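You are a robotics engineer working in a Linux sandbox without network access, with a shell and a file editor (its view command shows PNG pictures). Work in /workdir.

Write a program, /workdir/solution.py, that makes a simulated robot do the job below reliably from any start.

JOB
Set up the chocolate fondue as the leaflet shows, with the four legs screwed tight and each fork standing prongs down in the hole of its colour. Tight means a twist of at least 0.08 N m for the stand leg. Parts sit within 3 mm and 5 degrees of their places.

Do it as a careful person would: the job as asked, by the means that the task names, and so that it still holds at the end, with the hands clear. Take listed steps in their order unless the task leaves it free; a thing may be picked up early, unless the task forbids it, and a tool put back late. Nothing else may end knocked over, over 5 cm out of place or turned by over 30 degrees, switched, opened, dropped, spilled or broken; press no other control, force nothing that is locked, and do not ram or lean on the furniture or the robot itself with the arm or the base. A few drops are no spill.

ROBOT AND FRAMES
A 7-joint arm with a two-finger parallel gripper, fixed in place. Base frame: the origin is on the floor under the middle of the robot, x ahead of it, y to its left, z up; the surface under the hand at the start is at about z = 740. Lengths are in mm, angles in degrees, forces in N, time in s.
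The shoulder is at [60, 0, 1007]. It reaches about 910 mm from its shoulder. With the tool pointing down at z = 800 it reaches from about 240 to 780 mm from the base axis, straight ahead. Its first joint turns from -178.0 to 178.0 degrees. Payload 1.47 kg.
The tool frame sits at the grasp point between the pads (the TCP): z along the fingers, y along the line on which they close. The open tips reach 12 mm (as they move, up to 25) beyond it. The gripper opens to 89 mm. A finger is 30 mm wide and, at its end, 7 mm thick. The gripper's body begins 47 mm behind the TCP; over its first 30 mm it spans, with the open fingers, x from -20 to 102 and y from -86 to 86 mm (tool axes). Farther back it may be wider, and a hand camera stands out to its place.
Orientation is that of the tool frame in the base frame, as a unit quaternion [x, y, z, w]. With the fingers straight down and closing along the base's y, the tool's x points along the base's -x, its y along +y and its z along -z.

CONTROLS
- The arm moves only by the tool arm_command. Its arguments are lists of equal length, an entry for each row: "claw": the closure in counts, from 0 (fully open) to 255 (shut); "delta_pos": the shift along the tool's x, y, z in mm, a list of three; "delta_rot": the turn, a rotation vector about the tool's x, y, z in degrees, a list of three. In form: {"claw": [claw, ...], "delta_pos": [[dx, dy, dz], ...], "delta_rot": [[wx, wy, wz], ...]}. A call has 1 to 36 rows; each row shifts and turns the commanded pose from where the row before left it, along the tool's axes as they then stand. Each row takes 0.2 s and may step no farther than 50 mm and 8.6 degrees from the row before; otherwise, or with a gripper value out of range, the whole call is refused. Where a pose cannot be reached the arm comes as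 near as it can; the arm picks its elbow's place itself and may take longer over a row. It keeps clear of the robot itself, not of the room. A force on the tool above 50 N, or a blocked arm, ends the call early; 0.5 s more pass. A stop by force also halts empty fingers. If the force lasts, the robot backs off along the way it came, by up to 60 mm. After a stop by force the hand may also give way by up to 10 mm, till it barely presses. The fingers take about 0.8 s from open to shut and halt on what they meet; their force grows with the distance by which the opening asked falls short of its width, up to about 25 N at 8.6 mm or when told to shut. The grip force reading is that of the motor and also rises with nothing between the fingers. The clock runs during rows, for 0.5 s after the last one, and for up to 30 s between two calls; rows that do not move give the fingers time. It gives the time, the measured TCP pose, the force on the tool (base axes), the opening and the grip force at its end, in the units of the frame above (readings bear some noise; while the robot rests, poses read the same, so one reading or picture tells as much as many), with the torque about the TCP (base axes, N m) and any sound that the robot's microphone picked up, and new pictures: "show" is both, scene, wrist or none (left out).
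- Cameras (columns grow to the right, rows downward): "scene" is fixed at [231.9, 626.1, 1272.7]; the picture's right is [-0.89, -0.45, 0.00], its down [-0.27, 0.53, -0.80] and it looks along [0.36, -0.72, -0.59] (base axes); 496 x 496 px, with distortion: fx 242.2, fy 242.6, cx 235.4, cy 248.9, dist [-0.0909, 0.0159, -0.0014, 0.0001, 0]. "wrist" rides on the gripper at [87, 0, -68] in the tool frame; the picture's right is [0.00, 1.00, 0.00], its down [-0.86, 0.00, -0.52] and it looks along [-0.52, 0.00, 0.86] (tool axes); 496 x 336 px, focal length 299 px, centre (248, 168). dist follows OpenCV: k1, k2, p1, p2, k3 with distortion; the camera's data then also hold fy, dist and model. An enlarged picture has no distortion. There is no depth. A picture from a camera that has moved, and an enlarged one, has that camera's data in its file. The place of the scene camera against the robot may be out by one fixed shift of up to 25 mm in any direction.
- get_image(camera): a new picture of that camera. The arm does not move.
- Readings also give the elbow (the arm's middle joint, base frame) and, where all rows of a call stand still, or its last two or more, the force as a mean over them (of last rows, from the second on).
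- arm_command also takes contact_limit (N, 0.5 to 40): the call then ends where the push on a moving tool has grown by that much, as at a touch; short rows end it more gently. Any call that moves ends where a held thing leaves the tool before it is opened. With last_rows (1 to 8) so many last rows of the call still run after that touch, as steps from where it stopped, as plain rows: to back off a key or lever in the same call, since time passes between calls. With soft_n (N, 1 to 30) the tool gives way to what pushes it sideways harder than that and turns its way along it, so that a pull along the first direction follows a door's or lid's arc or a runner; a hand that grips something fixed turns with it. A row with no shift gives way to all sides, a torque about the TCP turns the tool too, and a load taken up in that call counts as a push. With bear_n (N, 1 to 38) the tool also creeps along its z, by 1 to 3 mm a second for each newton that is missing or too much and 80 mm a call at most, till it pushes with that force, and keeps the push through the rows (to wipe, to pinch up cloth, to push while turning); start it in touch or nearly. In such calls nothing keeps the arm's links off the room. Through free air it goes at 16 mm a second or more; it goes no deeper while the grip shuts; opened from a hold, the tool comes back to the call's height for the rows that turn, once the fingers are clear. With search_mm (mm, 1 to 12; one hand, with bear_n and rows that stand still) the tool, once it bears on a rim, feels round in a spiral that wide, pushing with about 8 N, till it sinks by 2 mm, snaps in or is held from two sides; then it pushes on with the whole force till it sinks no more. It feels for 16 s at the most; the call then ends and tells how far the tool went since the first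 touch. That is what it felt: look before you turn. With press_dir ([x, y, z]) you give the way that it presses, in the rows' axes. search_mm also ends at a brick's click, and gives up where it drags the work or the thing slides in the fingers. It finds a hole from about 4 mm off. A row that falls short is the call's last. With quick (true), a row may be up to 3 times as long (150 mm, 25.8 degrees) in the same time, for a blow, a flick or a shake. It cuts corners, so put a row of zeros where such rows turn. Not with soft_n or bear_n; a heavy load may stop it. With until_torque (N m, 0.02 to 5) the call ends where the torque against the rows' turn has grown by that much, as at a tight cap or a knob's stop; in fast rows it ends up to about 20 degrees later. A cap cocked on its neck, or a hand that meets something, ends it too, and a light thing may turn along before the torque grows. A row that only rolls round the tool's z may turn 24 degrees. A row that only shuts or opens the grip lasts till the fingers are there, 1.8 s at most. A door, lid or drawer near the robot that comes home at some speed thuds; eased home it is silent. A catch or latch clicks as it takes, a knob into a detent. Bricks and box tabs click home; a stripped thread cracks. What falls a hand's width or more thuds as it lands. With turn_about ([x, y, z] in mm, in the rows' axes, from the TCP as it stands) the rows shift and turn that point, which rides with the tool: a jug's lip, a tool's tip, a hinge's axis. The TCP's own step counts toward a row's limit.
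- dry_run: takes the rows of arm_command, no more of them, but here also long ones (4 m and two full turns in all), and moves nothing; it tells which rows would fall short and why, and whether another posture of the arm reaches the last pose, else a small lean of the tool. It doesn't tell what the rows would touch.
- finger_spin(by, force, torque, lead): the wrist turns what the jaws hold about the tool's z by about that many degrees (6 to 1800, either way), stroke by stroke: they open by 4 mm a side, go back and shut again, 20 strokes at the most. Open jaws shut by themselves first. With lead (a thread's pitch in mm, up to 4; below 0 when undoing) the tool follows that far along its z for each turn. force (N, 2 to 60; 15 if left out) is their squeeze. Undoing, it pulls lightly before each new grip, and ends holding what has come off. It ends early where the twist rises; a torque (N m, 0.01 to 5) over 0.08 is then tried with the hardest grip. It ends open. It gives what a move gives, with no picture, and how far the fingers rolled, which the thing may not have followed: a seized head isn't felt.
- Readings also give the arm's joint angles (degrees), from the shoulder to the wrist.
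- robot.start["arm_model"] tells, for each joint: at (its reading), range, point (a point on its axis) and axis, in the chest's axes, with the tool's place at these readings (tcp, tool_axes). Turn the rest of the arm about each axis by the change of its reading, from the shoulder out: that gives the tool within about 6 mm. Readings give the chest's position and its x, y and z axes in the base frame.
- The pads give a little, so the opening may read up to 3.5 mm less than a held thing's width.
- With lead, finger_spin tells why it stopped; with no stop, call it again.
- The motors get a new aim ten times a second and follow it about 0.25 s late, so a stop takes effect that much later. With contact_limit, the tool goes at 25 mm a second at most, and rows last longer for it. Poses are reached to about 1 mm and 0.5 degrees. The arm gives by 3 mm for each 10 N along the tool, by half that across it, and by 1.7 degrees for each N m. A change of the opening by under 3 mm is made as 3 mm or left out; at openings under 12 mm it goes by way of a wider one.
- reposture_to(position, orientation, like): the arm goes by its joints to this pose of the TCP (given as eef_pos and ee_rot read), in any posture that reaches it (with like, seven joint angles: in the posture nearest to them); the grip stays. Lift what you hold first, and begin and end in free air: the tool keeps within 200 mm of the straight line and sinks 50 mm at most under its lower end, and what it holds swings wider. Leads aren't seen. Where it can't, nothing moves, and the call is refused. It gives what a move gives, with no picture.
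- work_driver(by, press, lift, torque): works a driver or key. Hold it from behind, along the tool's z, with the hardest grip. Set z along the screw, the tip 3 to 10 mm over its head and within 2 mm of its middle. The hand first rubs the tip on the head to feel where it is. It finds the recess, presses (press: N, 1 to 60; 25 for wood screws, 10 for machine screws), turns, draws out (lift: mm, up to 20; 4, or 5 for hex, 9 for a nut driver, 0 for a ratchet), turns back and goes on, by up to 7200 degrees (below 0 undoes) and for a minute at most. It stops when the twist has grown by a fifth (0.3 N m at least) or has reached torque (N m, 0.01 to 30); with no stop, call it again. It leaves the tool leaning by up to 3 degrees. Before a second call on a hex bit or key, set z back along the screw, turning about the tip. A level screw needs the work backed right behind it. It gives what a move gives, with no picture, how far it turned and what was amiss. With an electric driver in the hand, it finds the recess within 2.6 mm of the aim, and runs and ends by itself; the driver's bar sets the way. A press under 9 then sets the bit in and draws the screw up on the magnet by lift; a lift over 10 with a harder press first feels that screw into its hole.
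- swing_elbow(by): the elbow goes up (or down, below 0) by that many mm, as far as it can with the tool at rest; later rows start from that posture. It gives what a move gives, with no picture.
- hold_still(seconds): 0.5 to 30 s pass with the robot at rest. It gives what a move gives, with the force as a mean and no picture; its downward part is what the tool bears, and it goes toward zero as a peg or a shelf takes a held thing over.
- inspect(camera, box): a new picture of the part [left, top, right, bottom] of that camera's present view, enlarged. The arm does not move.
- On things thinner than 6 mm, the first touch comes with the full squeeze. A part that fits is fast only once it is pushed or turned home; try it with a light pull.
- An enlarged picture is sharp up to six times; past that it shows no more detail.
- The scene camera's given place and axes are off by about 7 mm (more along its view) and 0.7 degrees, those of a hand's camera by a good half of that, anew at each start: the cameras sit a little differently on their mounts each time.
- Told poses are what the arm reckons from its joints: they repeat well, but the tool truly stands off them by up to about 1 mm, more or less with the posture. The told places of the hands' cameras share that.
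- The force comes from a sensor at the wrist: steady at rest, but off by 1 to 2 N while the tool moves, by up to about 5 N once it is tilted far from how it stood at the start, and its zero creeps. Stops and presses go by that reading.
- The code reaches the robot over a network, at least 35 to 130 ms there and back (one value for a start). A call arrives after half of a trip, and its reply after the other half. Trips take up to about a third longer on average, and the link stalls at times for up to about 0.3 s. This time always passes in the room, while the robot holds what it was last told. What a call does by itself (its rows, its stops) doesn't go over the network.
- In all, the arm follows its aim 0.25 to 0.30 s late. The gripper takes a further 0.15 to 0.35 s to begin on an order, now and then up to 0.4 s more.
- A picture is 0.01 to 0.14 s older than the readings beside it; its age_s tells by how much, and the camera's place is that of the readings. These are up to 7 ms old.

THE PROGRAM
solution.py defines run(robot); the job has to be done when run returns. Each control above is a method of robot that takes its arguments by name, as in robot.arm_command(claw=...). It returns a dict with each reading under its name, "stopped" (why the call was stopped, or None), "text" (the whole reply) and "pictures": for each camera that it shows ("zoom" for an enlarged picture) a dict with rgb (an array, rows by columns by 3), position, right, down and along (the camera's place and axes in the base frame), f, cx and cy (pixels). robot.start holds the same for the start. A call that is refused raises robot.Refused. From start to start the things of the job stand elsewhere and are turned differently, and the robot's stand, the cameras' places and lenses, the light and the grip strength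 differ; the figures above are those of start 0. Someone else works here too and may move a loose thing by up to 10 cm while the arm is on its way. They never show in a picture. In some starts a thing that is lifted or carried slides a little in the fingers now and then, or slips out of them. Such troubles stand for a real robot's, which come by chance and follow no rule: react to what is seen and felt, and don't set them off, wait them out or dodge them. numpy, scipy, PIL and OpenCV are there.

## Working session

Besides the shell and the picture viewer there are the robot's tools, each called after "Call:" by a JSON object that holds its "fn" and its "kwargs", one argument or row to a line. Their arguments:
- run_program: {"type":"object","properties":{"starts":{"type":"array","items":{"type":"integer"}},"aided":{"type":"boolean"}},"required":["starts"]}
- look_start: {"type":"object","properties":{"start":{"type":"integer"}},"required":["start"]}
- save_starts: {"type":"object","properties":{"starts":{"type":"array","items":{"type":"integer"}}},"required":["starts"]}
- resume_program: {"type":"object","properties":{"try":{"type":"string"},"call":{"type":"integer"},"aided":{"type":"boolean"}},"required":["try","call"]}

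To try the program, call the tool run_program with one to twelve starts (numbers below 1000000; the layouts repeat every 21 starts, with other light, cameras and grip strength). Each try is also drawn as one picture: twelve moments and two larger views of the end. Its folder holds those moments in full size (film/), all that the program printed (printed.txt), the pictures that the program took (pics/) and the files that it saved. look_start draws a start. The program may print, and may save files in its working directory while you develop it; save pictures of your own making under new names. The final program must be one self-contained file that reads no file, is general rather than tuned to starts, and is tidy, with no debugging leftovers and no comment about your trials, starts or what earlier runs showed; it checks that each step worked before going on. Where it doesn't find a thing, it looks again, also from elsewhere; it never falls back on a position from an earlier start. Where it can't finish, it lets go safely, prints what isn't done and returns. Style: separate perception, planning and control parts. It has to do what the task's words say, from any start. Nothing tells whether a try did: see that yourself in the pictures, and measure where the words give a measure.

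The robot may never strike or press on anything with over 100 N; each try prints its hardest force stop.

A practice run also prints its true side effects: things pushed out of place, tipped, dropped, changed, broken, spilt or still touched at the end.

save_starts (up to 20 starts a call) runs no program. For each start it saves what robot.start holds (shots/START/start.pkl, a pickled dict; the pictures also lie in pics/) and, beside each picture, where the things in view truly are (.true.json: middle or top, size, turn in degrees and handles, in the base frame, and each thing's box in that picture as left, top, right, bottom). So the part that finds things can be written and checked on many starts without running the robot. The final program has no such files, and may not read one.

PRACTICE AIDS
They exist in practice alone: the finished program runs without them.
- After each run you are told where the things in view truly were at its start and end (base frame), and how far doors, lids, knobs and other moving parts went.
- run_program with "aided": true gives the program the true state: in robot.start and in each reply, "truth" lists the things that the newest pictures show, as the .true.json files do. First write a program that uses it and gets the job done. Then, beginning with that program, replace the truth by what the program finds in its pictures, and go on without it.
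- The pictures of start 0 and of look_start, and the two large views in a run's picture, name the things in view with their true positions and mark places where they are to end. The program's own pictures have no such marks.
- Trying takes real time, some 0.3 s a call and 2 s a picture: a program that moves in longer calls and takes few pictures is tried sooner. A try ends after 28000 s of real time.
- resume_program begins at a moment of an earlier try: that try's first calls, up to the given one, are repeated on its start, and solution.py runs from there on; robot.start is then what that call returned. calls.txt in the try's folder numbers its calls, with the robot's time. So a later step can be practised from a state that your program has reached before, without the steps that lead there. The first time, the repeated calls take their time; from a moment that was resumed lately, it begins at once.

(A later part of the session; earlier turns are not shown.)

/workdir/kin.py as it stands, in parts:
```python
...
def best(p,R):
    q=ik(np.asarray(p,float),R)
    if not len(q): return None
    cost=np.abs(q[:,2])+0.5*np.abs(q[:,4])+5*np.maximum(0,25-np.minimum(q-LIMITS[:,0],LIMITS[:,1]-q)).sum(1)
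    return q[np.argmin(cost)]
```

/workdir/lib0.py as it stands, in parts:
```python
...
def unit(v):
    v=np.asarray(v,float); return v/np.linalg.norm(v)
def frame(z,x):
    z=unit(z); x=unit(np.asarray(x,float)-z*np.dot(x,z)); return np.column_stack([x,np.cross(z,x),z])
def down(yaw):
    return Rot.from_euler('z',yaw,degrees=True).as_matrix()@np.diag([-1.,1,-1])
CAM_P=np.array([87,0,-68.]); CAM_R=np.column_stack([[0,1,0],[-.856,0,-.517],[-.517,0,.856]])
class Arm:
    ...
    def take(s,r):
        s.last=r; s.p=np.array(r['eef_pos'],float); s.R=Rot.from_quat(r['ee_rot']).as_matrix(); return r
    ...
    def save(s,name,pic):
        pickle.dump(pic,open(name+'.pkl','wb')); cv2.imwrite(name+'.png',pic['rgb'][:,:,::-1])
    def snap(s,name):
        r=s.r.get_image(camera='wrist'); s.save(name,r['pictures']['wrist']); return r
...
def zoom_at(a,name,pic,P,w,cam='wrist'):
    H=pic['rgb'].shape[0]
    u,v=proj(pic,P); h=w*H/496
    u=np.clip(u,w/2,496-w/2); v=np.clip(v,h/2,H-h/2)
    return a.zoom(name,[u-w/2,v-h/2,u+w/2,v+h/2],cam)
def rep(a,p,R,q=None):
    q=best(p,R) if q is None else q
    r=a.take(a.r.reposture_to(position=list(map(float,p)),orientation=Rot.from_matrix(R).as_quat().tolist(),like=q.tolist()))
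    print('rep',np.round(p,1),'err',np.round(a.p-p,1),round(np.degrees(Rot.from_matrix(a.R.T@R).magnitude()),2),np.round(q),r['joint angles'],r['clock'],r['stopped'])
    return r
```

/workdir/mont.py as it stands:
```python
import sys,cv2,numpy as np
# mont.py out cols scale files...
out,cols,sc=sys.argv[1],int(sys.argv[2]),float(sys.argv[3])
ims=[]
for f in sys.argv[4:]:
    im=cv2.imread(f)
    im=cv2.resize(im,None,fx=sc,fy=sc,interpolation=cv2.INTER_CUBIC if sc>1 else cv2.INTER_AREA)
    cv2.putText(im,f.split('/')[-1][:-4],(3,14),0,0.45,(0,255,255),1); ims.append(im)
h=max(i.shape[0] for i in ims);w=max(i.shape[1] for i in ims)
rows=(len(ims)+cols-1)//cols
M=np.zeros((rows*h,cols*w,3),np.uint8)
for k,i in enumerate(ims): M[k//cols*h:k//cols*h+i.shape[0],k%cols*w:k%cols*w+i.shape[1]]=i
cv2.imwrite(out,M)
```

View /workdir/v/a.png

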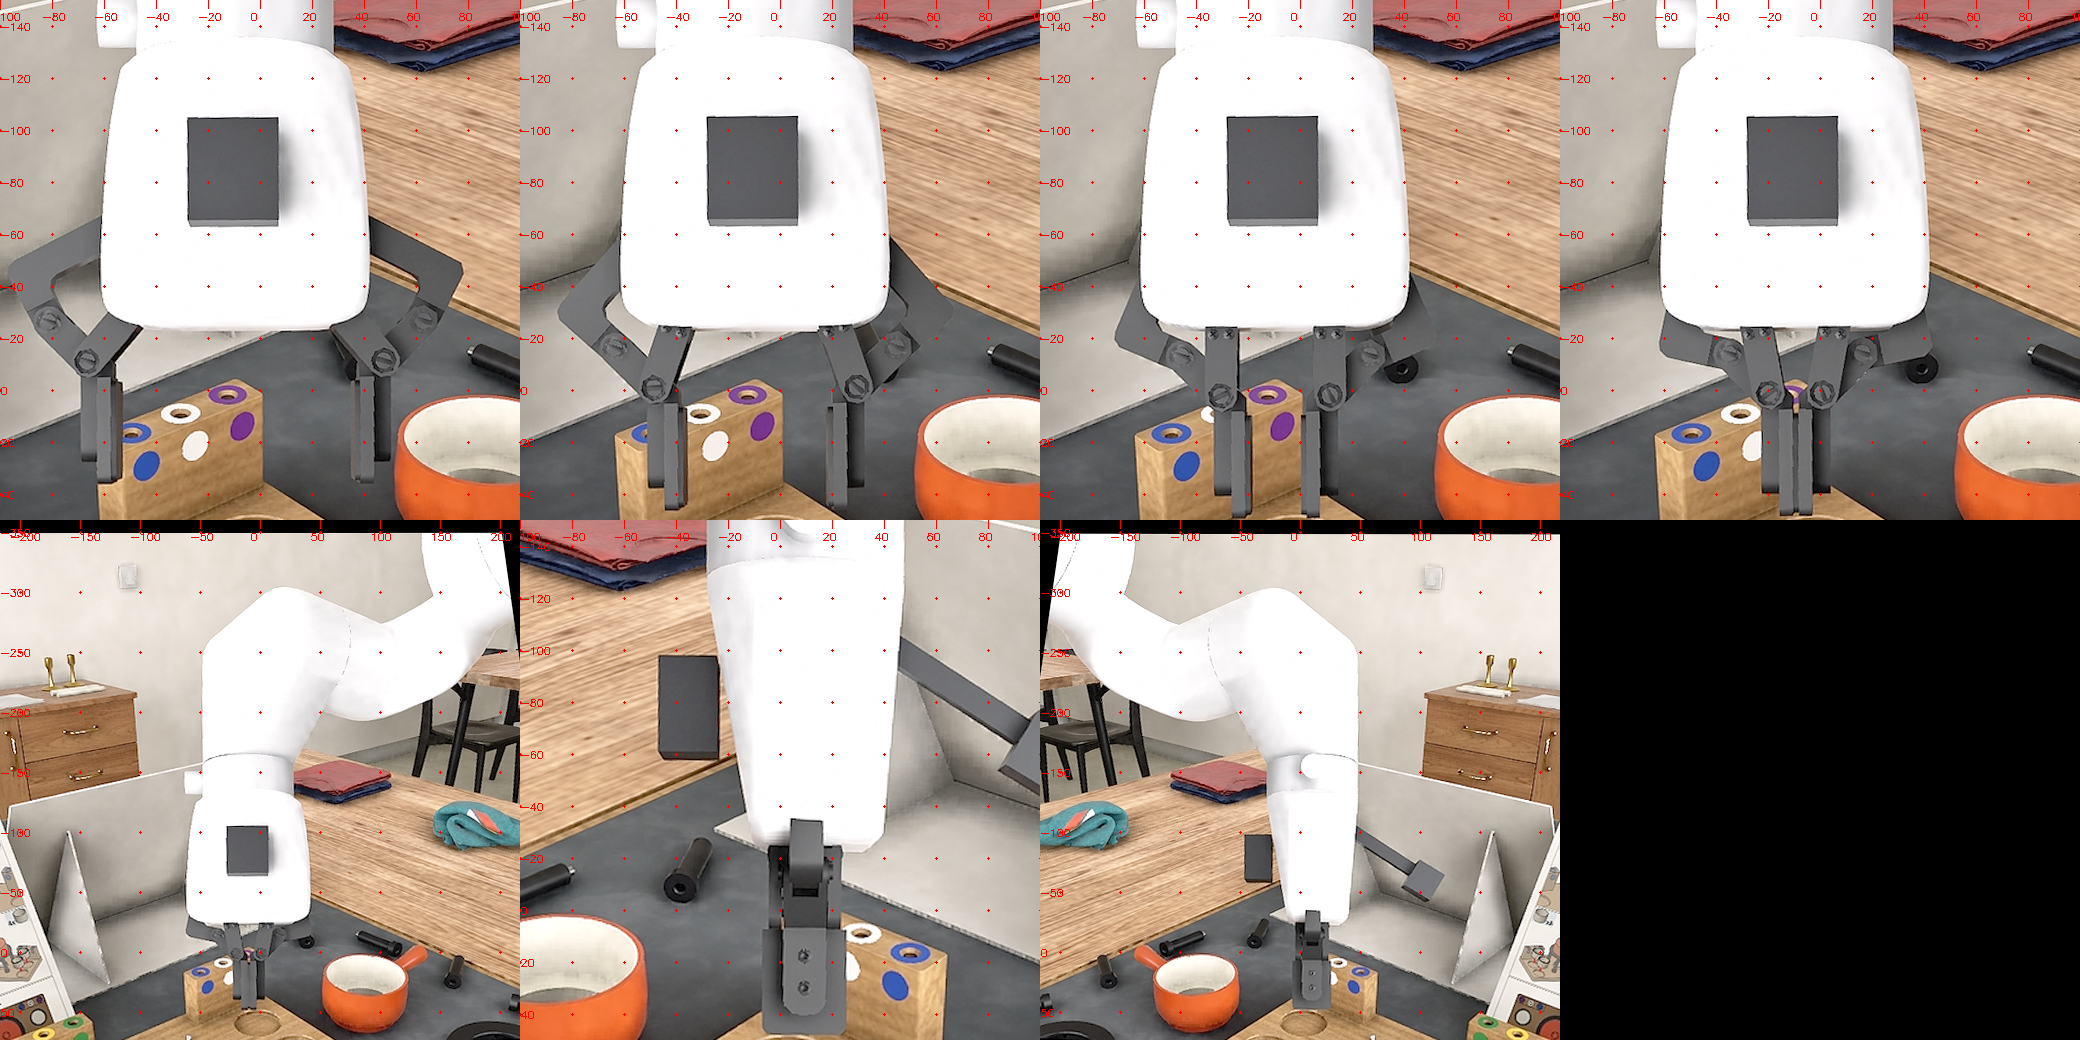

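```bash
cd /workdir; cat >> lib0.py <<'E'
def look(a,target,az,tilt,dist,roll=0):
    # camera looks at target; az: horizontal direction of the view; tilt from vertical; roll 0: picture's down points to the robot side (-x)
    z=np.array([np.sin(np.radians(tilt))*np.cos(np.radians(az)),np.sin(np.radians(tilt))*np.sin(np.radians(az)),-np.cos(np.radians(tilt))])
    dn=-np.array([np.cos(np.radians(roll)),np.sin(np.radians(roll)),0]); y=unit(dn-z*(dn@z)); Rc=np.column_stack([np.cross(y,z),y,z])
    R=Rot.from_matrix(Rc@CAM_R.T).as_matrix(); p=np.asarray(target)-z*dist-R@CAM_P
    if best(p,R) is None: print('unreachable',target,az,tilt,dist,roll); return False
    try: rep(a,p,R)
    except a.r.Refused as e: print('refused',e); return False
    a.take(a.r.hold_still(seconds=0.5))
    return True
def _save(s,name,pic):
    pic=dict(pic); pic['tool']=(s.p.copy(),s.R.copy()); pic['width']=s.last['gripper_width']; pic['q']=s.last['joint angles']
    pickle.dump(pic,open(name+'.pkl','wb')); cv2.imwrite(name+'.png',pic['rgb'][:,:,::-1])
Arm.save=_save
E
cat kin.py lib0.py > solution.py; cat >> solution.py <<'E'
def run(robot):
    a=Arm(robot); sc=robot.start['pictures']['scene']
    T={t['name']:t for t in robot.start['truth']} if isinstance(robot.start['truth'],list) else robot.start['truth']
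    print(type(robot.start['truth']))
    c=np.array([635,-20,770.])
    for i,(az,tilt,dist,roll) in enumerate([(0,0,330,0),(0,25,330,0),(180,15,300,0),(90,25,330,80),(-90,25,330,-80),(90,15,330,-90),(-90,15,330,90),(0,20,330,150),(0,20,330,-150),(0,50,350,0)]):
        if not look(a,c,az,tilt,dist,roll): continue
        pic=a.snap(f'c{i}')['pictures']['wrist']
        zoom_at(a,f'c{i}a',pic,[625,-20,760],130); zoom_at(a,f'c{i}b',pic,[710,-145,820],150);zoom_at(a,f'c{i}c',pic,[710,105,820],150)
    for n,P,w in [('ring',[458,-300,747],200),('pot',[665,-318,771],200),('lid',[415,-127,760],150),('leg',[590,-350,750],120),('hold',[471,9,748],83),('tea',[447,95,749],83),('dish',[492,262,756],100),('fork',[656,272,764],300)]:
        for k,(az,tilt,roll) in enumerate([(0,0,0),(-35 if P[1]<-100 else 35,62,None)]):
            if roll is None: roll=az+170 if az<0 else az-170
            if look(a,P,az,tilt,260 if tilt==0 else 330,roll):
                pic=a.snap(f'{n}{k}')['pictures']['wrist']; zoom_at(a,f'{n}{k}z',pic,P,w)
    rep(a,np.array([450,0,1050.]),down(180))
    R=frame([0,1,0.3],[0,0,-1]); rep(a,np.array([400,200,1100.]),R); a.snap('mast')
E
```

```text
(no output)
```

Call:
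{"fn": "run_program", "kwargs": {
  "starts": [0],
  "aided": true
}}

```text
start 0: the program ran to its end; ended at 130 s after 119 calls; force stops 0; side effects: none; picture: runs/007_start0/film.png
truly, at the start (base frame, mm): fondue board middle [635.0, -20.0, 782.0], turned -90.0 degrees; tea light holder middle [471.0, 9.0, 748.0], turned 108.0 degrees; tea light middle [447.0, 95.0, 749.0], turned 156.0 degrees; pot ring middle [458.0, -300.0, 747.0], turned -59.0 degrees; fondue pot middle [665.0, -318.0, 771.0], turned 0.0 degrees; fondue pot lid middle [415.0, -127.0, 760.0], turned 171.0 degrees; dipping dish middle [371.0, 141.0, 756.0], turned 14.0 degrees; dipping dish middle [386.0, 432.0, 756.0], turned 86.0 degrees; dipping dish middle [492.0, 262.0, 756.0], turned -96.0 degrees; dipping dish middle [494.0, 344.0, 756.0], turned 156.0 degrees; fondue fork middle [656.0, 272.0, 764.0], turned -92.0 degrees; fondue fork middle [659.0, 386.0, 764.0], turned -92.0 degrees; fondue fork middle [653.0, 196.0, 764.0], turned -92.0 degrees; fondue fork middle [657.0, 310.0, 764.0], turned -92.0 degrees; fondue fork middle [654.0, 234.0, 764.0], turned -92.0 degrees; fondue fork middle [658.0, 348.0, 764.0], turned -92.0 degrees
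truly, at the end (base frame, mm): fondue board middle [635.0, -20.0, 782.0], turned -90.0 degrees; tea light holder middle [471.0, 9.0, 748.0], turned 108.0 degrees; tea light middle [447.0, 95.0, 749.0], turned 156.0 degrees; pot ring middle [458.0, -300.0, 747.0], turned -59.0 degrees; fondue pot middle [665.0, -318.0, 771.0], turned 0.0 degrees; fondue pot lid middle [415.0, -127.0, 760.0], turned 171.0 degrees; dipping dish middle [371.0, 141.0, 756.0], turned 14.0 degrees; dipping dish middle [386.0, 432.0, 756.0], turned 86.0 degrees; dipping dish middle [492.0, 262.0, 756.0], turned -96.0 degrees; dipping dish middle [494.0, 344.0, 756.0], turned 156.0 degrees; fondue fork middle [656.0, 272.0, 764.0], turned -92.0 degrees; fondue fork middle [659.0, 386.0, 764.0], turned -92.0 degrees; fondue fork middle [653.0, 196.0, 764.0], turned -92.0 degrees; fondue fork middle [657.0, 310.0, 764.0], turned -92.0 degrees; fondue fork middle [654.0, 234.0, 764.0], turned -92.0 degrees; fondue fork middle [658.0, 348.0, 764.0], turned -92.0 degrees
.1] 0.22 [-42.  -6.  -3. 142.  47.  29. -84.] [-32.7, -5.8, -12.2, 141.8, 46.3, 28.7, -83.6] 47.3 None
rep [ 300.2 -206.4  886. ] err [-0.5  0.8 -0.3] 0.24 [ -75.  -15.    1.  158. -119.  -33.  -76.] [-70.0, -15.2, -3.5, 158.1, -120.1, -32.0, -74.6] 52.4 None
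rep [ 625.7 -318.   927.8] err [ 0.2 -0.2  0.1] 0.32 [-31.  21.  -1. 105.  34.  31. -58.] [-31.4, 21.5, -1.0, 105.1, 33.2, 30.9, -57.4] 57.4 None
rep [ 507.2 -224.4  910. ] err [ 0.1 -0.   0.1] 0.21 [ -30.   10.   -7.  117. -149.  -24.  -12.] [-27.9, 10.0, -9.4, 117.1, -146.5, -24.2, -14.2] 62.9 None
rep [ 375.7 -127.   916.8] err [0.6 0.  0.1] 0.16 [ -46.  -15.    1.  146. -138.  -33.  102.] [-48.2, -14.7, 2.8, 146.1, -136.5, -33.4, 100.8] 67.0 None
refused it found no way there; nothing moved
rep [ 550.7 -350.   906.8] err [ 0.   0.2 -0.1] 0.03 [-37.  16.  -2. 115.  41.  30. -72.] [-37.5, 16.3, -1.7, 114.9, 41.4, 30.2, -71.9] 72.5 None
rep [ 432.2 -256.4  889. ] err [-0.2  0.4  0.4] 0.17 [-26.  -8.  -4. 151.  59.   9. 142.] [-25.5, -8.5, -5.0, 150.8, 59.9, 8.6, 141.8] 78.6 None
rep [431.7   9.  904.8] err [-0.6  0.1 -0.3] 0.37 [  1. -30.   0. 170.  -3.   9.   4.] [0.8, -30.4, 0.4, 169.7, -3.6, 9.7, 4.4] 83.3 None
rep [313.2 -84.6 887. ] err [ 0.2 -0.1 -0.6] 0.25 [ -47.  -18.  -12.  161. -130.  -39. -150.] [-44.2, -18.2, -15.0, 161.1, -130.5, -38.1, -148.9] 88.2 None
rep [407.7  95.  905.8] err [0.5 0.7 0.2] 0.12 [  34.  -12.   -0.  144.  141.  -27. -114.] [38.7, -12.1, -4.4, 144.3, 138.6, -27.4, -111.8] 95.4 None
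rep [289.2   1.4 888. ] err [0.1 0.1 0. ] 0.25 [ -45.  -40.   -1.  173. -131.  -40. -132.] [-41.7, -39.2, -3.1, 172.7, -132.8, -38.5, -130.0] 102.7 None
rep [452.7 262.  912.8] err [ 0.1  0.6 -0. ] 0.3 [ 41.  -7.  -4. 142. -46.  26.  76.] [35.2, -6.9, 1.9, 142.5, -45.9, 25.6, 75.9] 108.6 None
rep [334.2 168.4 895. ] err [-0.3 -0.2  0.3] 0.28 [ 57. -20.   2. 158. 125. -27.  56.] [56.5, -20.2, 2.9, 157.8, 125.1, -27.0, 56.3] 113.9 None
rep [616.7 272.  920.8] err [0.2 0.2 0.5] 0.25 [ 28.  17.  -0. 114. -34.  26.  56.] [29.2, 16.5, -1.2, 113.8, -34.2, 25.5, 56.2] 119.0 None
rep [498.2 178.4 903. ] err [-0.7  0.2 -0.1] 0.39 [-14.  -9.  39. 153.   6.   1. 150.] [-14.3, -9.2, 39.3, 152.9, 7.1, 0.4, 149.8] 122.8 None
rep [ 450.    0. 1050.] err [ 0.  -0.4  0.3] 0.26 [ -0. -17.   0. 121.   0.  76.   0.] [-1.2, -17.3, 0.9, 120.9, 0.4, 76.4, -0.6] 127.6 None
rep [ 400.  200. 1100.] err [-0.3  0.4 -0.2] 0.42 [ 85. -91. -81. 154.  32.  32.  72.] [77.1, -45.7, -78.1, 148.6, 73.1, 67.6, 45.1] 129.9 None
```

```bash
cd /workdir; R=$(ls -d runs/*|tail -1); python3 mont.py v/a.png 4 1 $R/{ring,pot,lid,leg,hold,tea,dish,fork}?z.png $R/mast.png $R/c9.png $R/c9a.png $R/c9b.png
```

```text
[ WARN:0@0.059] global loadsave.cpp:275 findDecoder imread_('runs/007_start0/c9.png'): can't open/read file: check file path/integrity
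Traceback (most recent call last):
  File "/workdir/mont.py", line 7, in <module>
    im=cv2.resize(im,None,fx=sc,fy=sc,interpolation=cv2.INTER_CUBIC if sc>1 else cv2.INTER_AREA)
cv2.error: OpenCV(4.12.0) /io/opencv/modules/imgproc/src/resize.cpp:4208: error: (-215:Assertion failed) !ssize.empty() in function 'resize'
```

View /workdir/v/a.png

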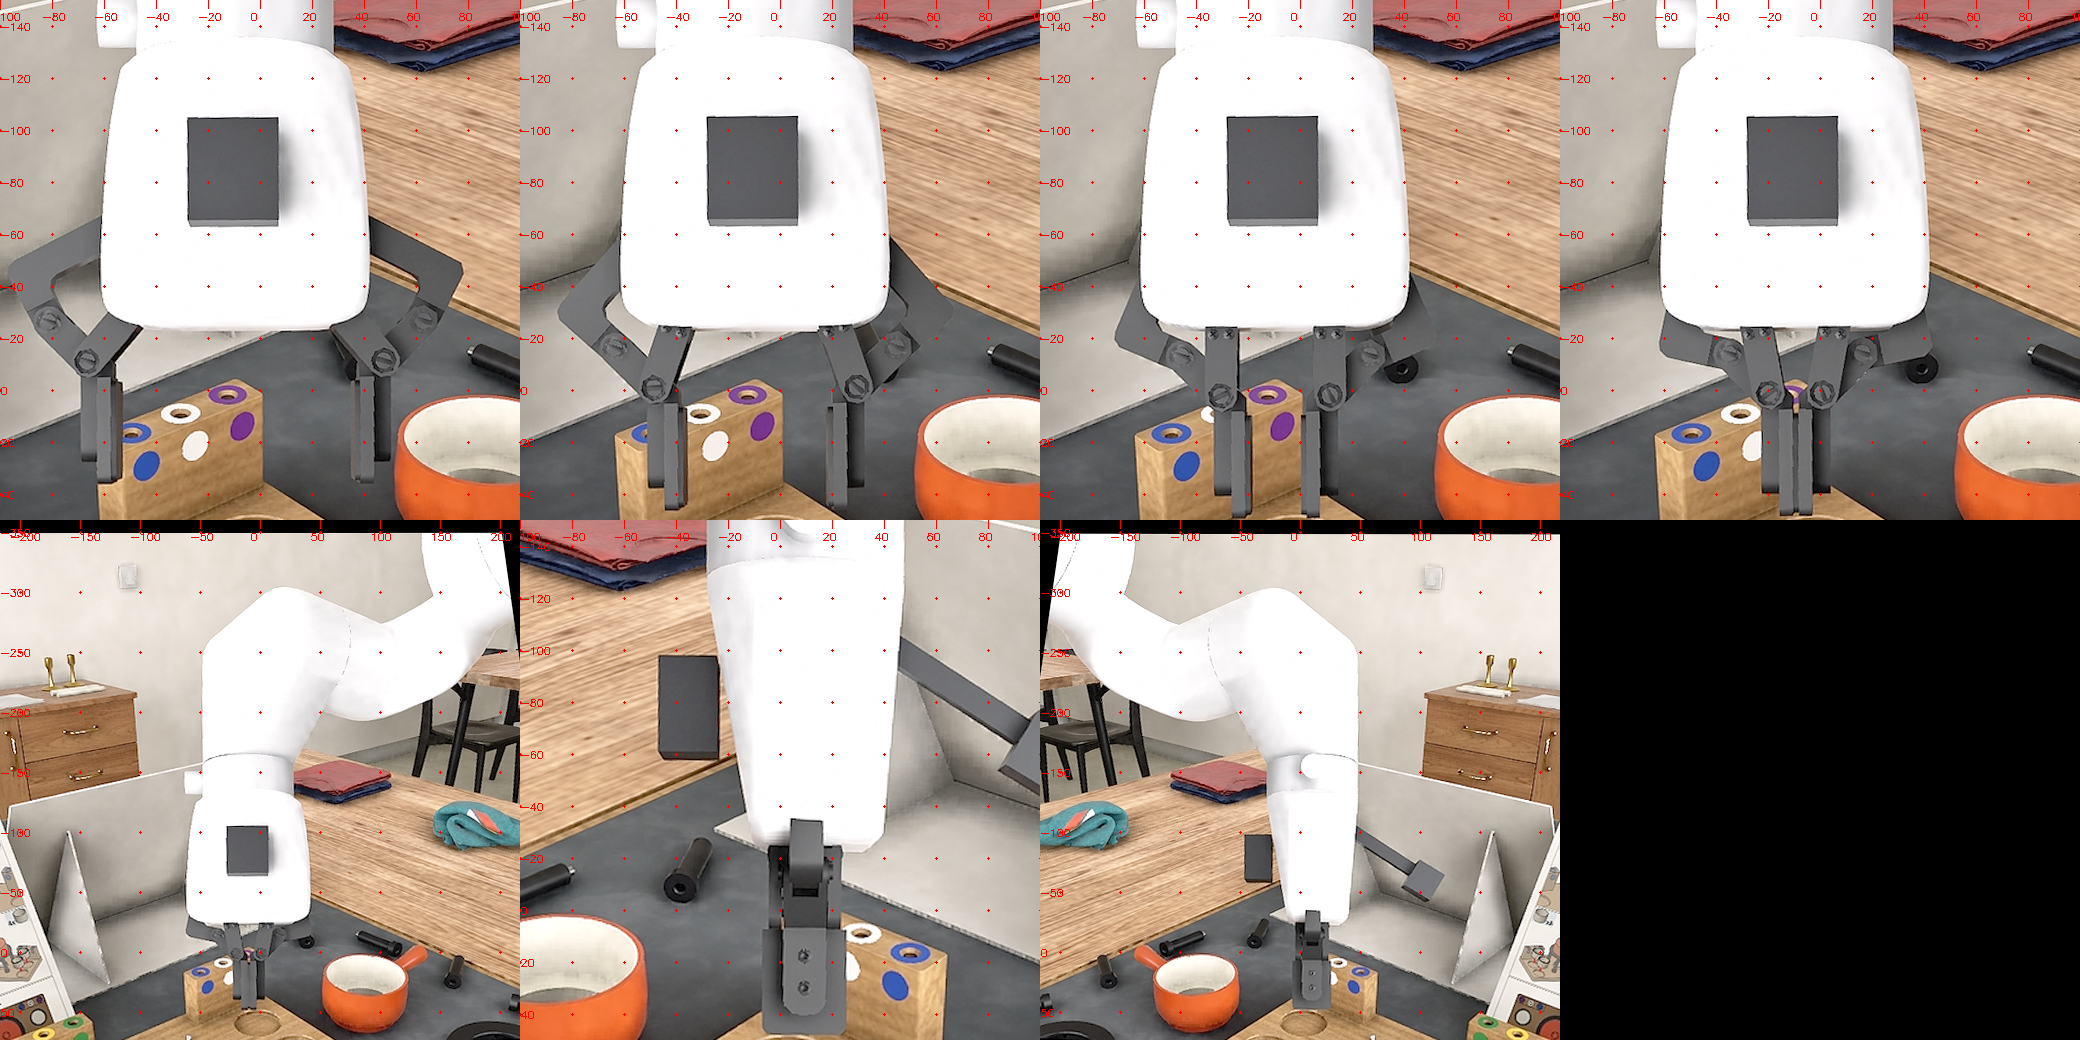

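```bash
cd /workdir; R=$(ls -d runs/*|tail -1); ls $R/*.png | xargs -n1 basename | tr '\n' ' '; head -14 $R/printed.txt | cut -c1-150; python3 mont.py v/a.png 4 1 $R/{ring,pot,lid,leg,hold,tea,dish,fork}?z.png $R/mast.png
```

```text
c0.png c0a.png c0b.png c0c.png c1.png c1a.png c1b.png c1c.png c2.png c2a.png c2b.png c2c.png c3.png c3a.png c3b.png c3c.png c4.png c4a.png c4b.png c4c.png c5.png c5a.png c5b.png c5c.png c6.png c6a.png c6b.png c6c.png c7.png c7a.png c7b.png c7c.png c8.png c8a.png c8b.png c8c.png dish0.png dish0z.png dish1.png dish1z.png film.png fork0.png fork0z.png fork1.png fork1z.png hold0.png hold0z.png hold1.png hold1z.png leg0.png leg0z.png leg1.png leg1z.png lid0.png lid0z.png mast.png pot0.png pot0z.png pot1.png pot1z.png ring0.png ring0z.png ring1.png ring1z.png tea0.png tea0z.png tea1.png tea1z.png <class 'list'>
rep [595.7 -20.  996.8] err [ 0.  -0.5 -0.3] 0.16 [  1.  -6.  -4. 132.   2.  24.  -4.] [0.5, -6.4, -2.8, 131.8, 2.6, 23.6, -4.5] 3.3 None
rep [503.5 -20.  958.9] err [-0.2  0.3 -0.1] 0.21 [ -8. -15.  -0. 168. -15. -30.   8.] [-8.3, -15.3, -0.5, 168.1, -14.9, -29.3, 8.1] 6.4 None
rep [648.  -20.  970.3] err [0.3 0.1 0.3] 0.15 [ -5.  11.   3. 107.  -0.  45.  -2.] [-1.7, 11.6, -0.4, 107.2, 1.0, 45.3, -2.7] 9.9 None
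rep [ 627.5 -150.8  959.3] err [ 0.3 -0.3  0.3] 0.2 [ -34.   42.   -0.   70.   48.   98. -118.] [-34.0, 42.0, 0.4, 70.0, 48.0, 97.8, -117.7] 14.3 None
rep [627.5 110.8 959.3] err [-0.3  0.1  0.1] 0.34 [ 32.  37.  -2.  79. -49.  93. 118.] [33.2, 36.9, -4.1, 78.8, -47.5, 92.2, 117.2] 20.9 None
rep [635.  -40.7 999.3] err [-0.3  0.7 -0.6] 0.41 [  6.  20.  -4.  87. -15.  74.  96.] [5.3, 19.9, -3.6, 87.2, -15.6, 73.9, 95.9] 23.7 None
rep [6.350e+02 7.000e-01 9.993e+02] err [-0.3  0.4  0.5] 0.31 [  -8.   21.    3.   86.   16.   76. -100.] [-11.3, 20.7, 6.4, 85.9, 14.1, 75.4, -99.1] 
rep [588.9 -40.6 994.6] err [-0.   0.6  0.3] 0.18 [ -53.   28.   55.   88.   -7.   83. -150.] [-52.3, 27.5, 53.9, 88.0, -6.4, 82.6, -150.4] 32.6 None
rep [5.889e+02 6.000e-01 9.946e+02] err [0.2 0.1 0. ] 0.24 [ 45.  23. -47.  90.   1.  80. 150.] [43.9, 22.9, -46.0, 90.5, 0.3, 80.0, 150.6] 40.6 None
refused it found no way there; nothing moved
rep [ 418.7 -300.   903.8] err [-0.5 -0.5  0.1] 0.22 [-42.  -6.  -3. 142.  47.  29. -84.] [-32.7, -5.8, -12.2, 141.8, 46.3, 28.7, -83.6] 47.3 None
rep [ 300.2 -206.4  886. ] err [-0.5  0.8 -0.3] 0.24 [ -75.  -15.    1.  158. -119.  -33.  -76.] [-70.0, -15.2, -3.5, 158.1, -120.1, -32.0, -74.6] 52.
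rep [ 625.7 -318.   927.8] err [ 0.2 -0.2  0.1] 0.32 [-31.  21.  -1. 105.  34.  31. -58.] [-31.4, 21.5, -1.0, 105.1, 33.2, 30.9, -57.4] 57.4 None
```

View /workdir/v/a.png

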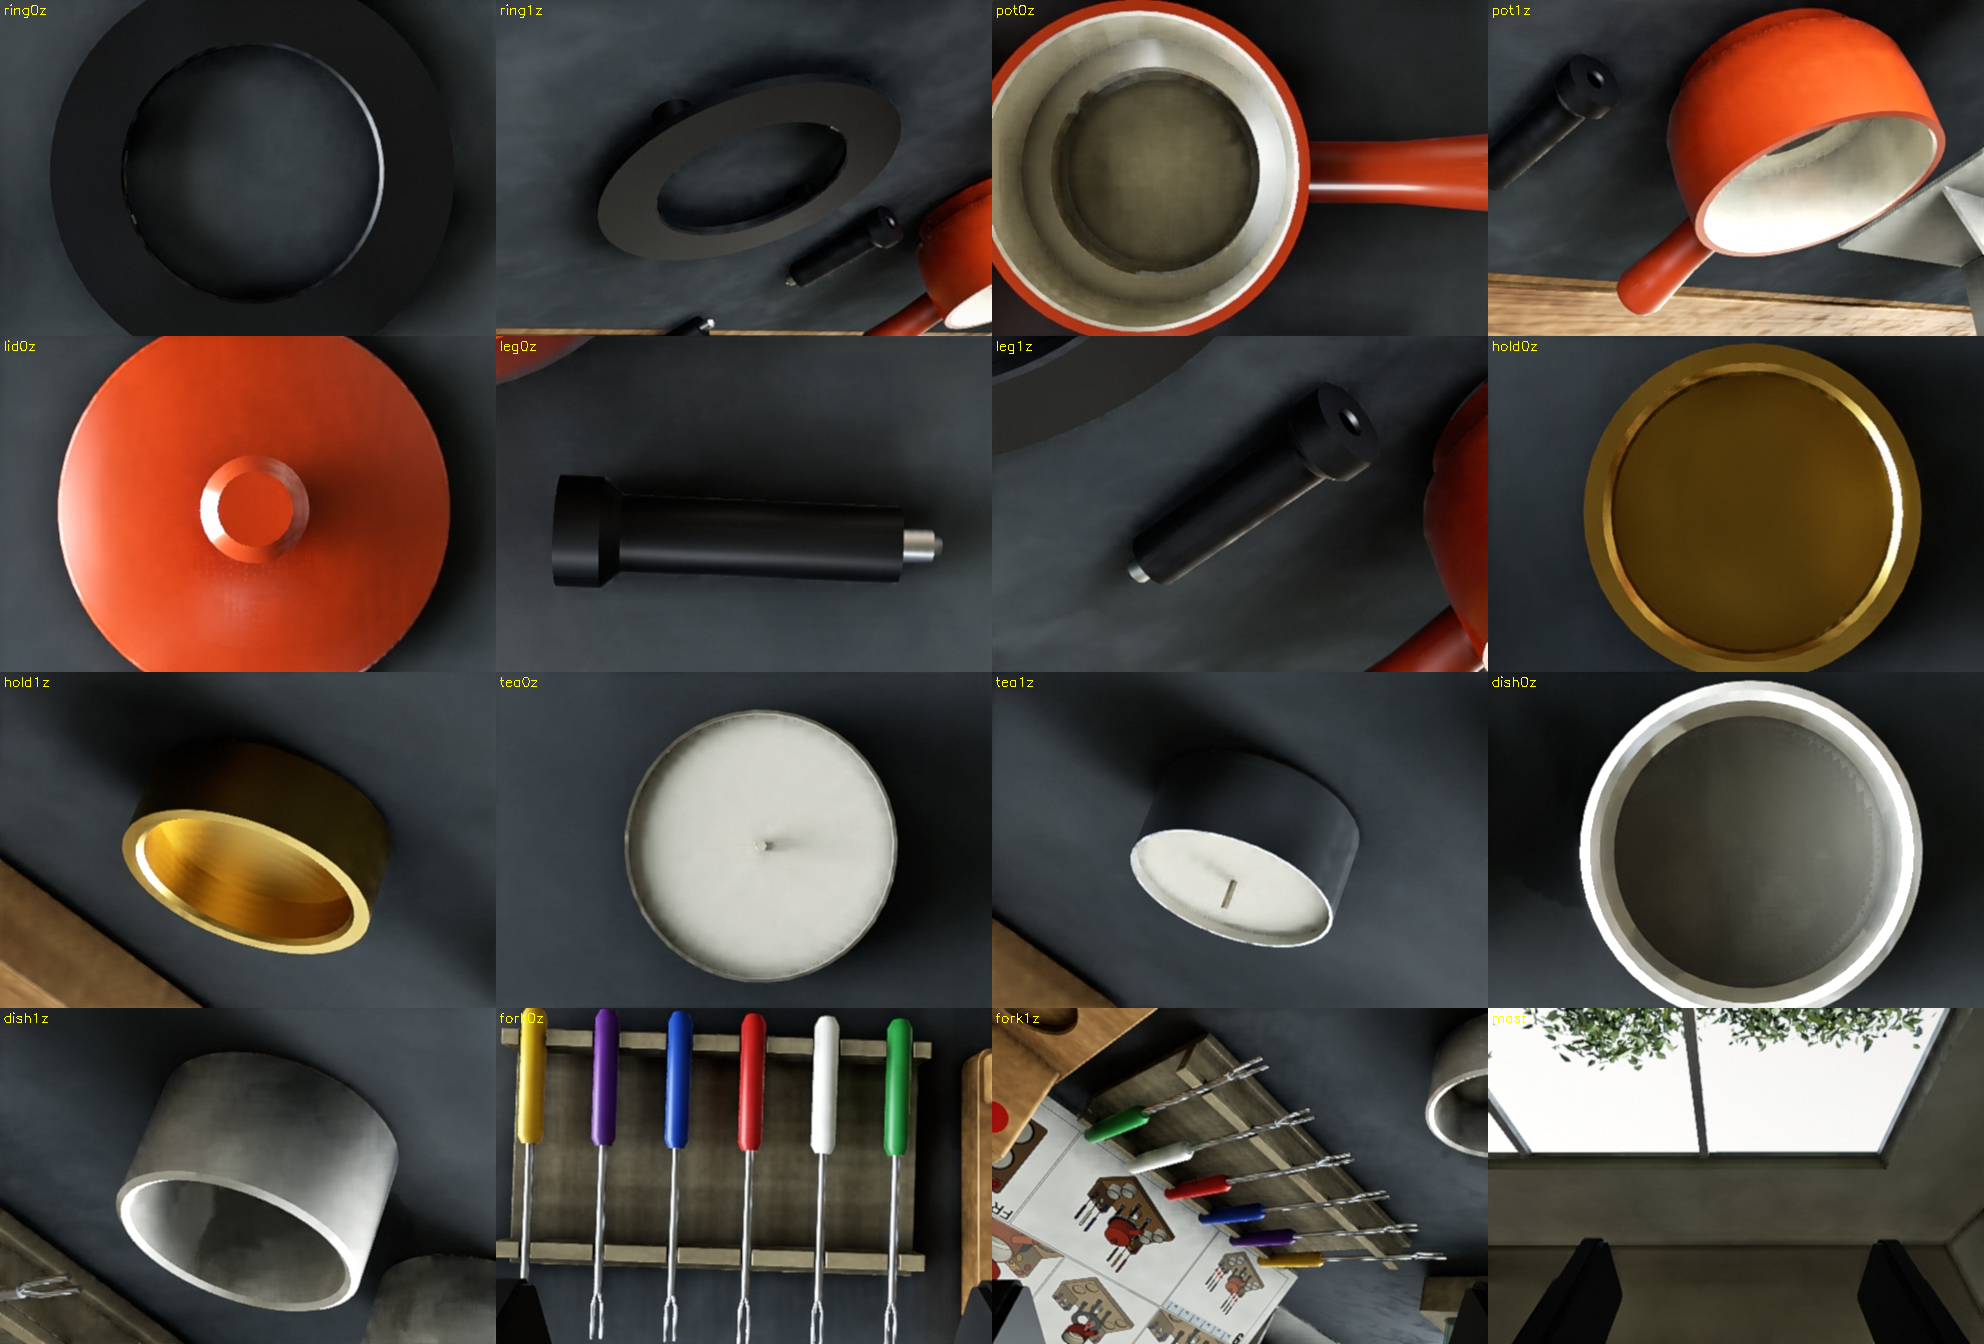

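```bash
cd /workdir; cat > cal0.py <<'E'
import pickle,glob,numpy as np,cv2
from scipy.optimize import least_squares
from scipy.spatial.transform import Rotation as Rot
from scipy.ndimage import map_coordinates,gaussian_filter
np.set_printoptions(precision=2,suppress=True,linewidth=160)
D='runs/007_start0/'
def load(n): return pickle.load(open(D+n+'.pkl','rb'))
def cam(pic,cal):
    R=np.column_stack([pic['right'],pic['down'],pic['along']])
    return pic['position']+R@cal[:3],R@Rot.from_rotvec(cal[3:6],degrees=True).as_matrix()
def proj(pic,cal,P):
    C,R=cam(pic,cal); d=(P-C)@R
    return d[...,:2]/d[...,2:]*pic['f']+[pic['cx']-.5,pic['cy']-.5]
def ortho(pic,cal,c,u,v,w,h,s):
    yy,xx=np.mgrid[0:int(h*s),0:int(w*s)]
    P=np.asarray(c,float)+((xx/s-w/2)[...,None]*np.asarray(u,float))+((yy/s-h/2)[...,None]*np.asarray(v,float))
    uv=proj(pic,cal,P).astype(np.float32)
    return cv2.remap(pic['rgb'],uv[...,0],uv[...,1],cv2.INTER_CUBIC)
def blob(pic,cal,c,u,v,k):
    im=ortho(pic,cal,c,u,v,36,36,5).astype(float); hsv=cv2.cvtColor(im.astype(np.uint8),cv2.COLOR_RGB2HSV).astype(int)
    H,S,V=hsv[...,0],hsv[...,1],hsv[...,2]
    m={'p':(H>125)&(H<155)&(S>80),'w':(S<45)&(V>170),'b':(H>100)&(H<122)&(S>120)&(V>60),'g':(H>50)&(H<85)&(S>90),'y':(H>21)&(H<33)&(S>160),'r':((H<5)|(H>172))&(S>150)}[k]
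    cs,_=cv2.findContours(m.astype(np.uint8),cv2.RETR_EXTERNAL,cv2.CHAIN_APPROX_NONE)
    if not cs: return
    cn=max(cs,key=cv2.contourArea)
    if cv2.contourArea(cn)<2500: return
    (x,y),(a,b),_=cv2.fitEllipse(cn)
    if abs(cv2.contourArea(cn)/(np.pi*a*b/4)-1)>0.02 or max(a,b)/min(a,b)>1.15: return
    if cn.min()<1 or cn.max()>178: return
    return proj(pic,cal,np.asarray(c)+(x/5-18)*np.asarray(u)+(y/5-18)*np.asarray(v)),(a+b)/10
if __name__=='__main__':
    cal=np.zeros(6); pts=np.array([[708,-20+y,824.] for y in (-153,-121,-89,89,121,153)]+[[695,-20+y,808.] for y in (-153,-121,-89,89,121,153)])
    for it in range(3):
        obs=[]
        for i in range(9):
            for sfx in 'bc':
                pic=load(f'c{i}{sfx}')
                for j,k in enumerate('pwbgyr'*2):
                    r=blob(pic,cal,pts[j],np.array([0,1,0]),np.array([1,0,0] if j<6 else [0,0,1]),k)
                    if r: obs.append((pic,j,r[0],r[1],i))
        def res(x): 
            return np.concatenate([(proj(p,x[:6],x[6:].reshape(-1,3)[j])-uv)/p['f']*270 for p,j,uv,_,_ in obs]+[(x[6:]-pts.ravel())*0.002])
        s=least_squares(res,np.r_[cal,pts.ravel()],loss='soft_l1',f_scale=0.3); cal=s.x[:6];pts=s.x[6:].reshape(-1,3)
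        print(len(obs),cal,np.std(s.fun))
    print(np.c_[pts,[np.median([o[3] for o in obs if o[1]==j]) for j in range(12)],[sum(o[1]==j for o in obs) for j in range(12)]])
    r=s.fun[:2*len(obs)].reshape(-1,2)
    for i in range(9): print(i,r[[o[4]==i for o in obs]].mean(0),sum(o[4]==i for o in obs), load(f'c{i}')['tool'][1].T@(load(f'c{i}')['position']-load(f'c{i}')['tool'][0]))
    np.save('cal007.npy',cal)
E
python3 cal0.py
```

```text
70 [-1.65  0.83  4.04  0.42  0.01 -0.17] 0.1112888810997644
78 [-1.63  0.82  4.07  0.41  0.01 -0.12] 0.11000424564695428
77 [-1.58  0.87  4.08  0.42 -0.   -0.09] 0.10958934399325193
[[ 708.23 -173.17  823.53   21.83    7.  ]
 [ 708.28 -138.93  823.71   22.29    8.  ]
 [ 708.37 -104.83  823.72   21.58    8.  ]
 [ 708.73   63.7   824.08   21.44    8.  ]
 [ 708.89   97.79  824.09   22.09    6.  ]
 [ 709.04  131.99  824.01   21.55    5.  ]
 [ 695.02 -173.08  808.3    17.75    5.  ]
 [ 694.83 -138.67  808.83   18.6     7.  ]
 [ 695.06 -104.69  808.6    16.73    8.  ]
 [ 695.58   63.84  808.52   17.16    5.  ]
 [ 695.49   97.87  808.8    18.02    6.  ]
 [ 695.88  132.14  808.7    17.12    4.  ]]
0 [0.01 0.07] 10 [ 86.86   0.49 -67.31]
1 [-0.    0.06] 12 [ 86.47   0.21 -67.25]
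2 [0.03 0.06] 6 [ 86.95   0.4  -67.15]
3 [ 0.14 -0.02] 4 [ 86.32   0.45 -67.85]
4 [-0.04 -0.15] 5 [ 86.4   -0.36 -66.91]
5 [-0.01 -0.11] 6 [ 87.1   -0.32 -67.2 ]
6 [ 0.03 -0.01] 10 [ 85.94   0.41 -67.59]
7 [ 0.03 -0.22] 12 [ 86.01  -0.3  -67.76]
8 [-0.1   0.19] 12 [ 86.37  -0.32 -67.22]
```

```bash
cd /workdir; cat > meas.py <<'E'
from cal0 import *
cal=np.load('cal007.npy')
def grid(im,w,h,s,st,lab):
    im=(255*(im/255.)**0.65).astype(np.uint8)[:,:,::-1].copy()
    for t in range(-200,201,st):
        x=int(round((t+w/2)*s)); y=int(round((t+h/2)*s))
        cv2.putText(im,str(t),(x-10,12),0,0.35,(0,255,255)); cv2.putText(im,str(t),(0,y+4),0,0.35,(0,255,255))
        for u in range(-200,201,st): cv2.circle(im,(x,int(round((u+h/2)*s))),1,(0,255,255),-1)
    cv2.putText(im,lab,(30,30),0,0.5,(0,255,0))
    return im
def circ(names,c,r,k=1.5,pol=0,fixz=False,mask=None):
    x=np.r_[c,r].astype(float); a=np.radians(np.arange(0,360,5)); U=np.c_[np.cos(a),np.sin(a),0*a]
    for kk in (k*2,k,k*0.6):
        obs=[]
        for n in names:
            pic=load(n); I=gaussian_filter(np.sqrt(pic['rgb'].astype(float)),(0.8,0.8,0))
            s=np.linspace(-kk,kk,41); P=x[:3]+(x[3]+s)[:,None,None]*U; uv=proj(pic,cal,P)
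            pr=np.stack([map_coordinates(I[...,ch],[uv[...,1],uv[...,0]],order=1,cval=np.nan) for ch in range(3)],-1)
            g=np.gradient(pr,axis=0); g=np.linalg.norm(g,axis=-1) if pol==0 else pol*g.sum(-1)
            ok=np.isfinite(g).all(0); j=np.nan_to_num(g).argmax(0); ok&=(j>0)&(j<40)
            C,R=cam(pic,cal); obs.append((C,P[j,np.arange(len(a))][ok]))
        def res(y):
            z=c[2] if fixz else y[2]
            return np.concatenate([np.linalg.norm((C+(Q-C)*((z-C[2])/(Q[:,2:]-C[2])))[:,:2]-y[:2],axis=1)-y[3] for C,Q in obs])
        so=least_squares(res,x,loss='cauchy',f_scale=0.2); x=so.x
    return x,np.median(np.abs(so.fun)).round(2)
if __name__=='__main__':
    B=np.array([635,-20.5,0])
    print('centre',circ([f'c{i}a' for i in range(9)],[625,-20.5,760],25))
    for c in [(-55,-125),(-55,125),(18,-125),(18,125)]:
        print('dish',c,circ([f'c{i}' for i in range(9)],B+[c[0],c[1],760],30,k=3)[0]-np.r_[B,0])
    print('ring out',circ(['ring0z','ring1z','ring0','ring1'],[458,-300,754],67.5))
    print('ring in',circ(['ring0z','ring1z'],[458,-300,754],43))
    print('pot',circ(['pot0z','pot1z'],[665,-285,802],53))
    print('pot in',circ(['pot0z','pot1z'],[665,-285,802],49,pol=-1))
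    print('lid',circ(['lid0z'],[415,-127,747],53,fixz=True))
    print('knob',circ(['lid0z'],[415,-127,778],13,fixz=True))
    print('hold',circ(['hold0z','hold1z'],[471,9,756],23.5))
    print('hold in',circ(['hold0z'],[471,9,756],19.5,fixz=True,k=0.5))
    print('tea',circ(['tea0z','tea1z'],[447,95,755],19))
    print('dish',circ(['dish0z','dish1z'],[492,262,772],27.5))
    ims=[grid(ortho(load('c0'),cal,B+[0,0,760],[0,1,0],[1,0,0],380,220,2.6),380,220,2.6,20,'board')[:570,:980]]
    ims+=[grid(ortho(load('c0a'),cal,B+[0,0,768],[0,1,0],[1,0,0],120,140,4.1),120,140,4.1,10,'studs768')[:570,:490]]
    ims+=[grid(ortho(load('c3a'),cal,B+[0,0,768],[0,1,0],[1,0,0],120,140,4.1),120,140,4.1,10,'studs768')[:570,:490]]
    row1=np.hstack(ims)
    ims=[grid(ortho(load('leg0z'),cal,[590,-350,750],[0,1,0],[1,0,0],110,50,8.92),110,50,8.92,5,'leg')[:440,:980]]
    ims+=[grid(ortho(load('fork0z'),cal,[656,272,764],[1,0,0],[0,1,0],200,90,4.9),200,90,4.9,10,'fork')[:440,:980]]
    cv2.imwrite('v/a.png',np.vstack([row1,np.hstack(ims)]))
E
python3 meas.py
```

```text
centre (array([626.79, -19.33, 760.34,  25.85]), np.float64(0.46))
dish (-55, -125) [ -53.23 -125.28  760.71   27.93]
dish (-55, 125) [-52.65 127.68 760.21  28.14]
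dish (18, -125) [  17.38 -126.93  761.31   29.16]
dish (18, 125) [ 17.34 127.34 760.36  27.97]
ring out (array([ 457.77, -299.72,  753.3 ,   68.22]), np.float64(0.19))
ring in (array([ 458.37, -300.14,  752.88,   43.99]), np.float64(0.24))
pot (array([ 665.35, -285.36,  801.61,   52.4 ]), np.float64(0.08))
pot in (array([ 665.38, -285.39,  801.65,   48.85]), np.float64(0.08))
lid (array([ 414.3 , -125.43, 1612.58,   24.01]), np.float64(0.15))
knob (array([ 414.94, -127.05,  777.97,   13.14]), np.float64(0.06))
hold (array([471.17,   8.81, 755.67,  23.49]), np.float64(0.08))
hold in (array([471.27,   8.8 , 756.01,  19.52]), np.float64(0.03))
tea (array([447.45,  94.17, 754.57,  19.33]), np.float64(0.09))
dish (array([491.55, 261.6 , 771.78,  27.75]), np.float64(0.07))
```

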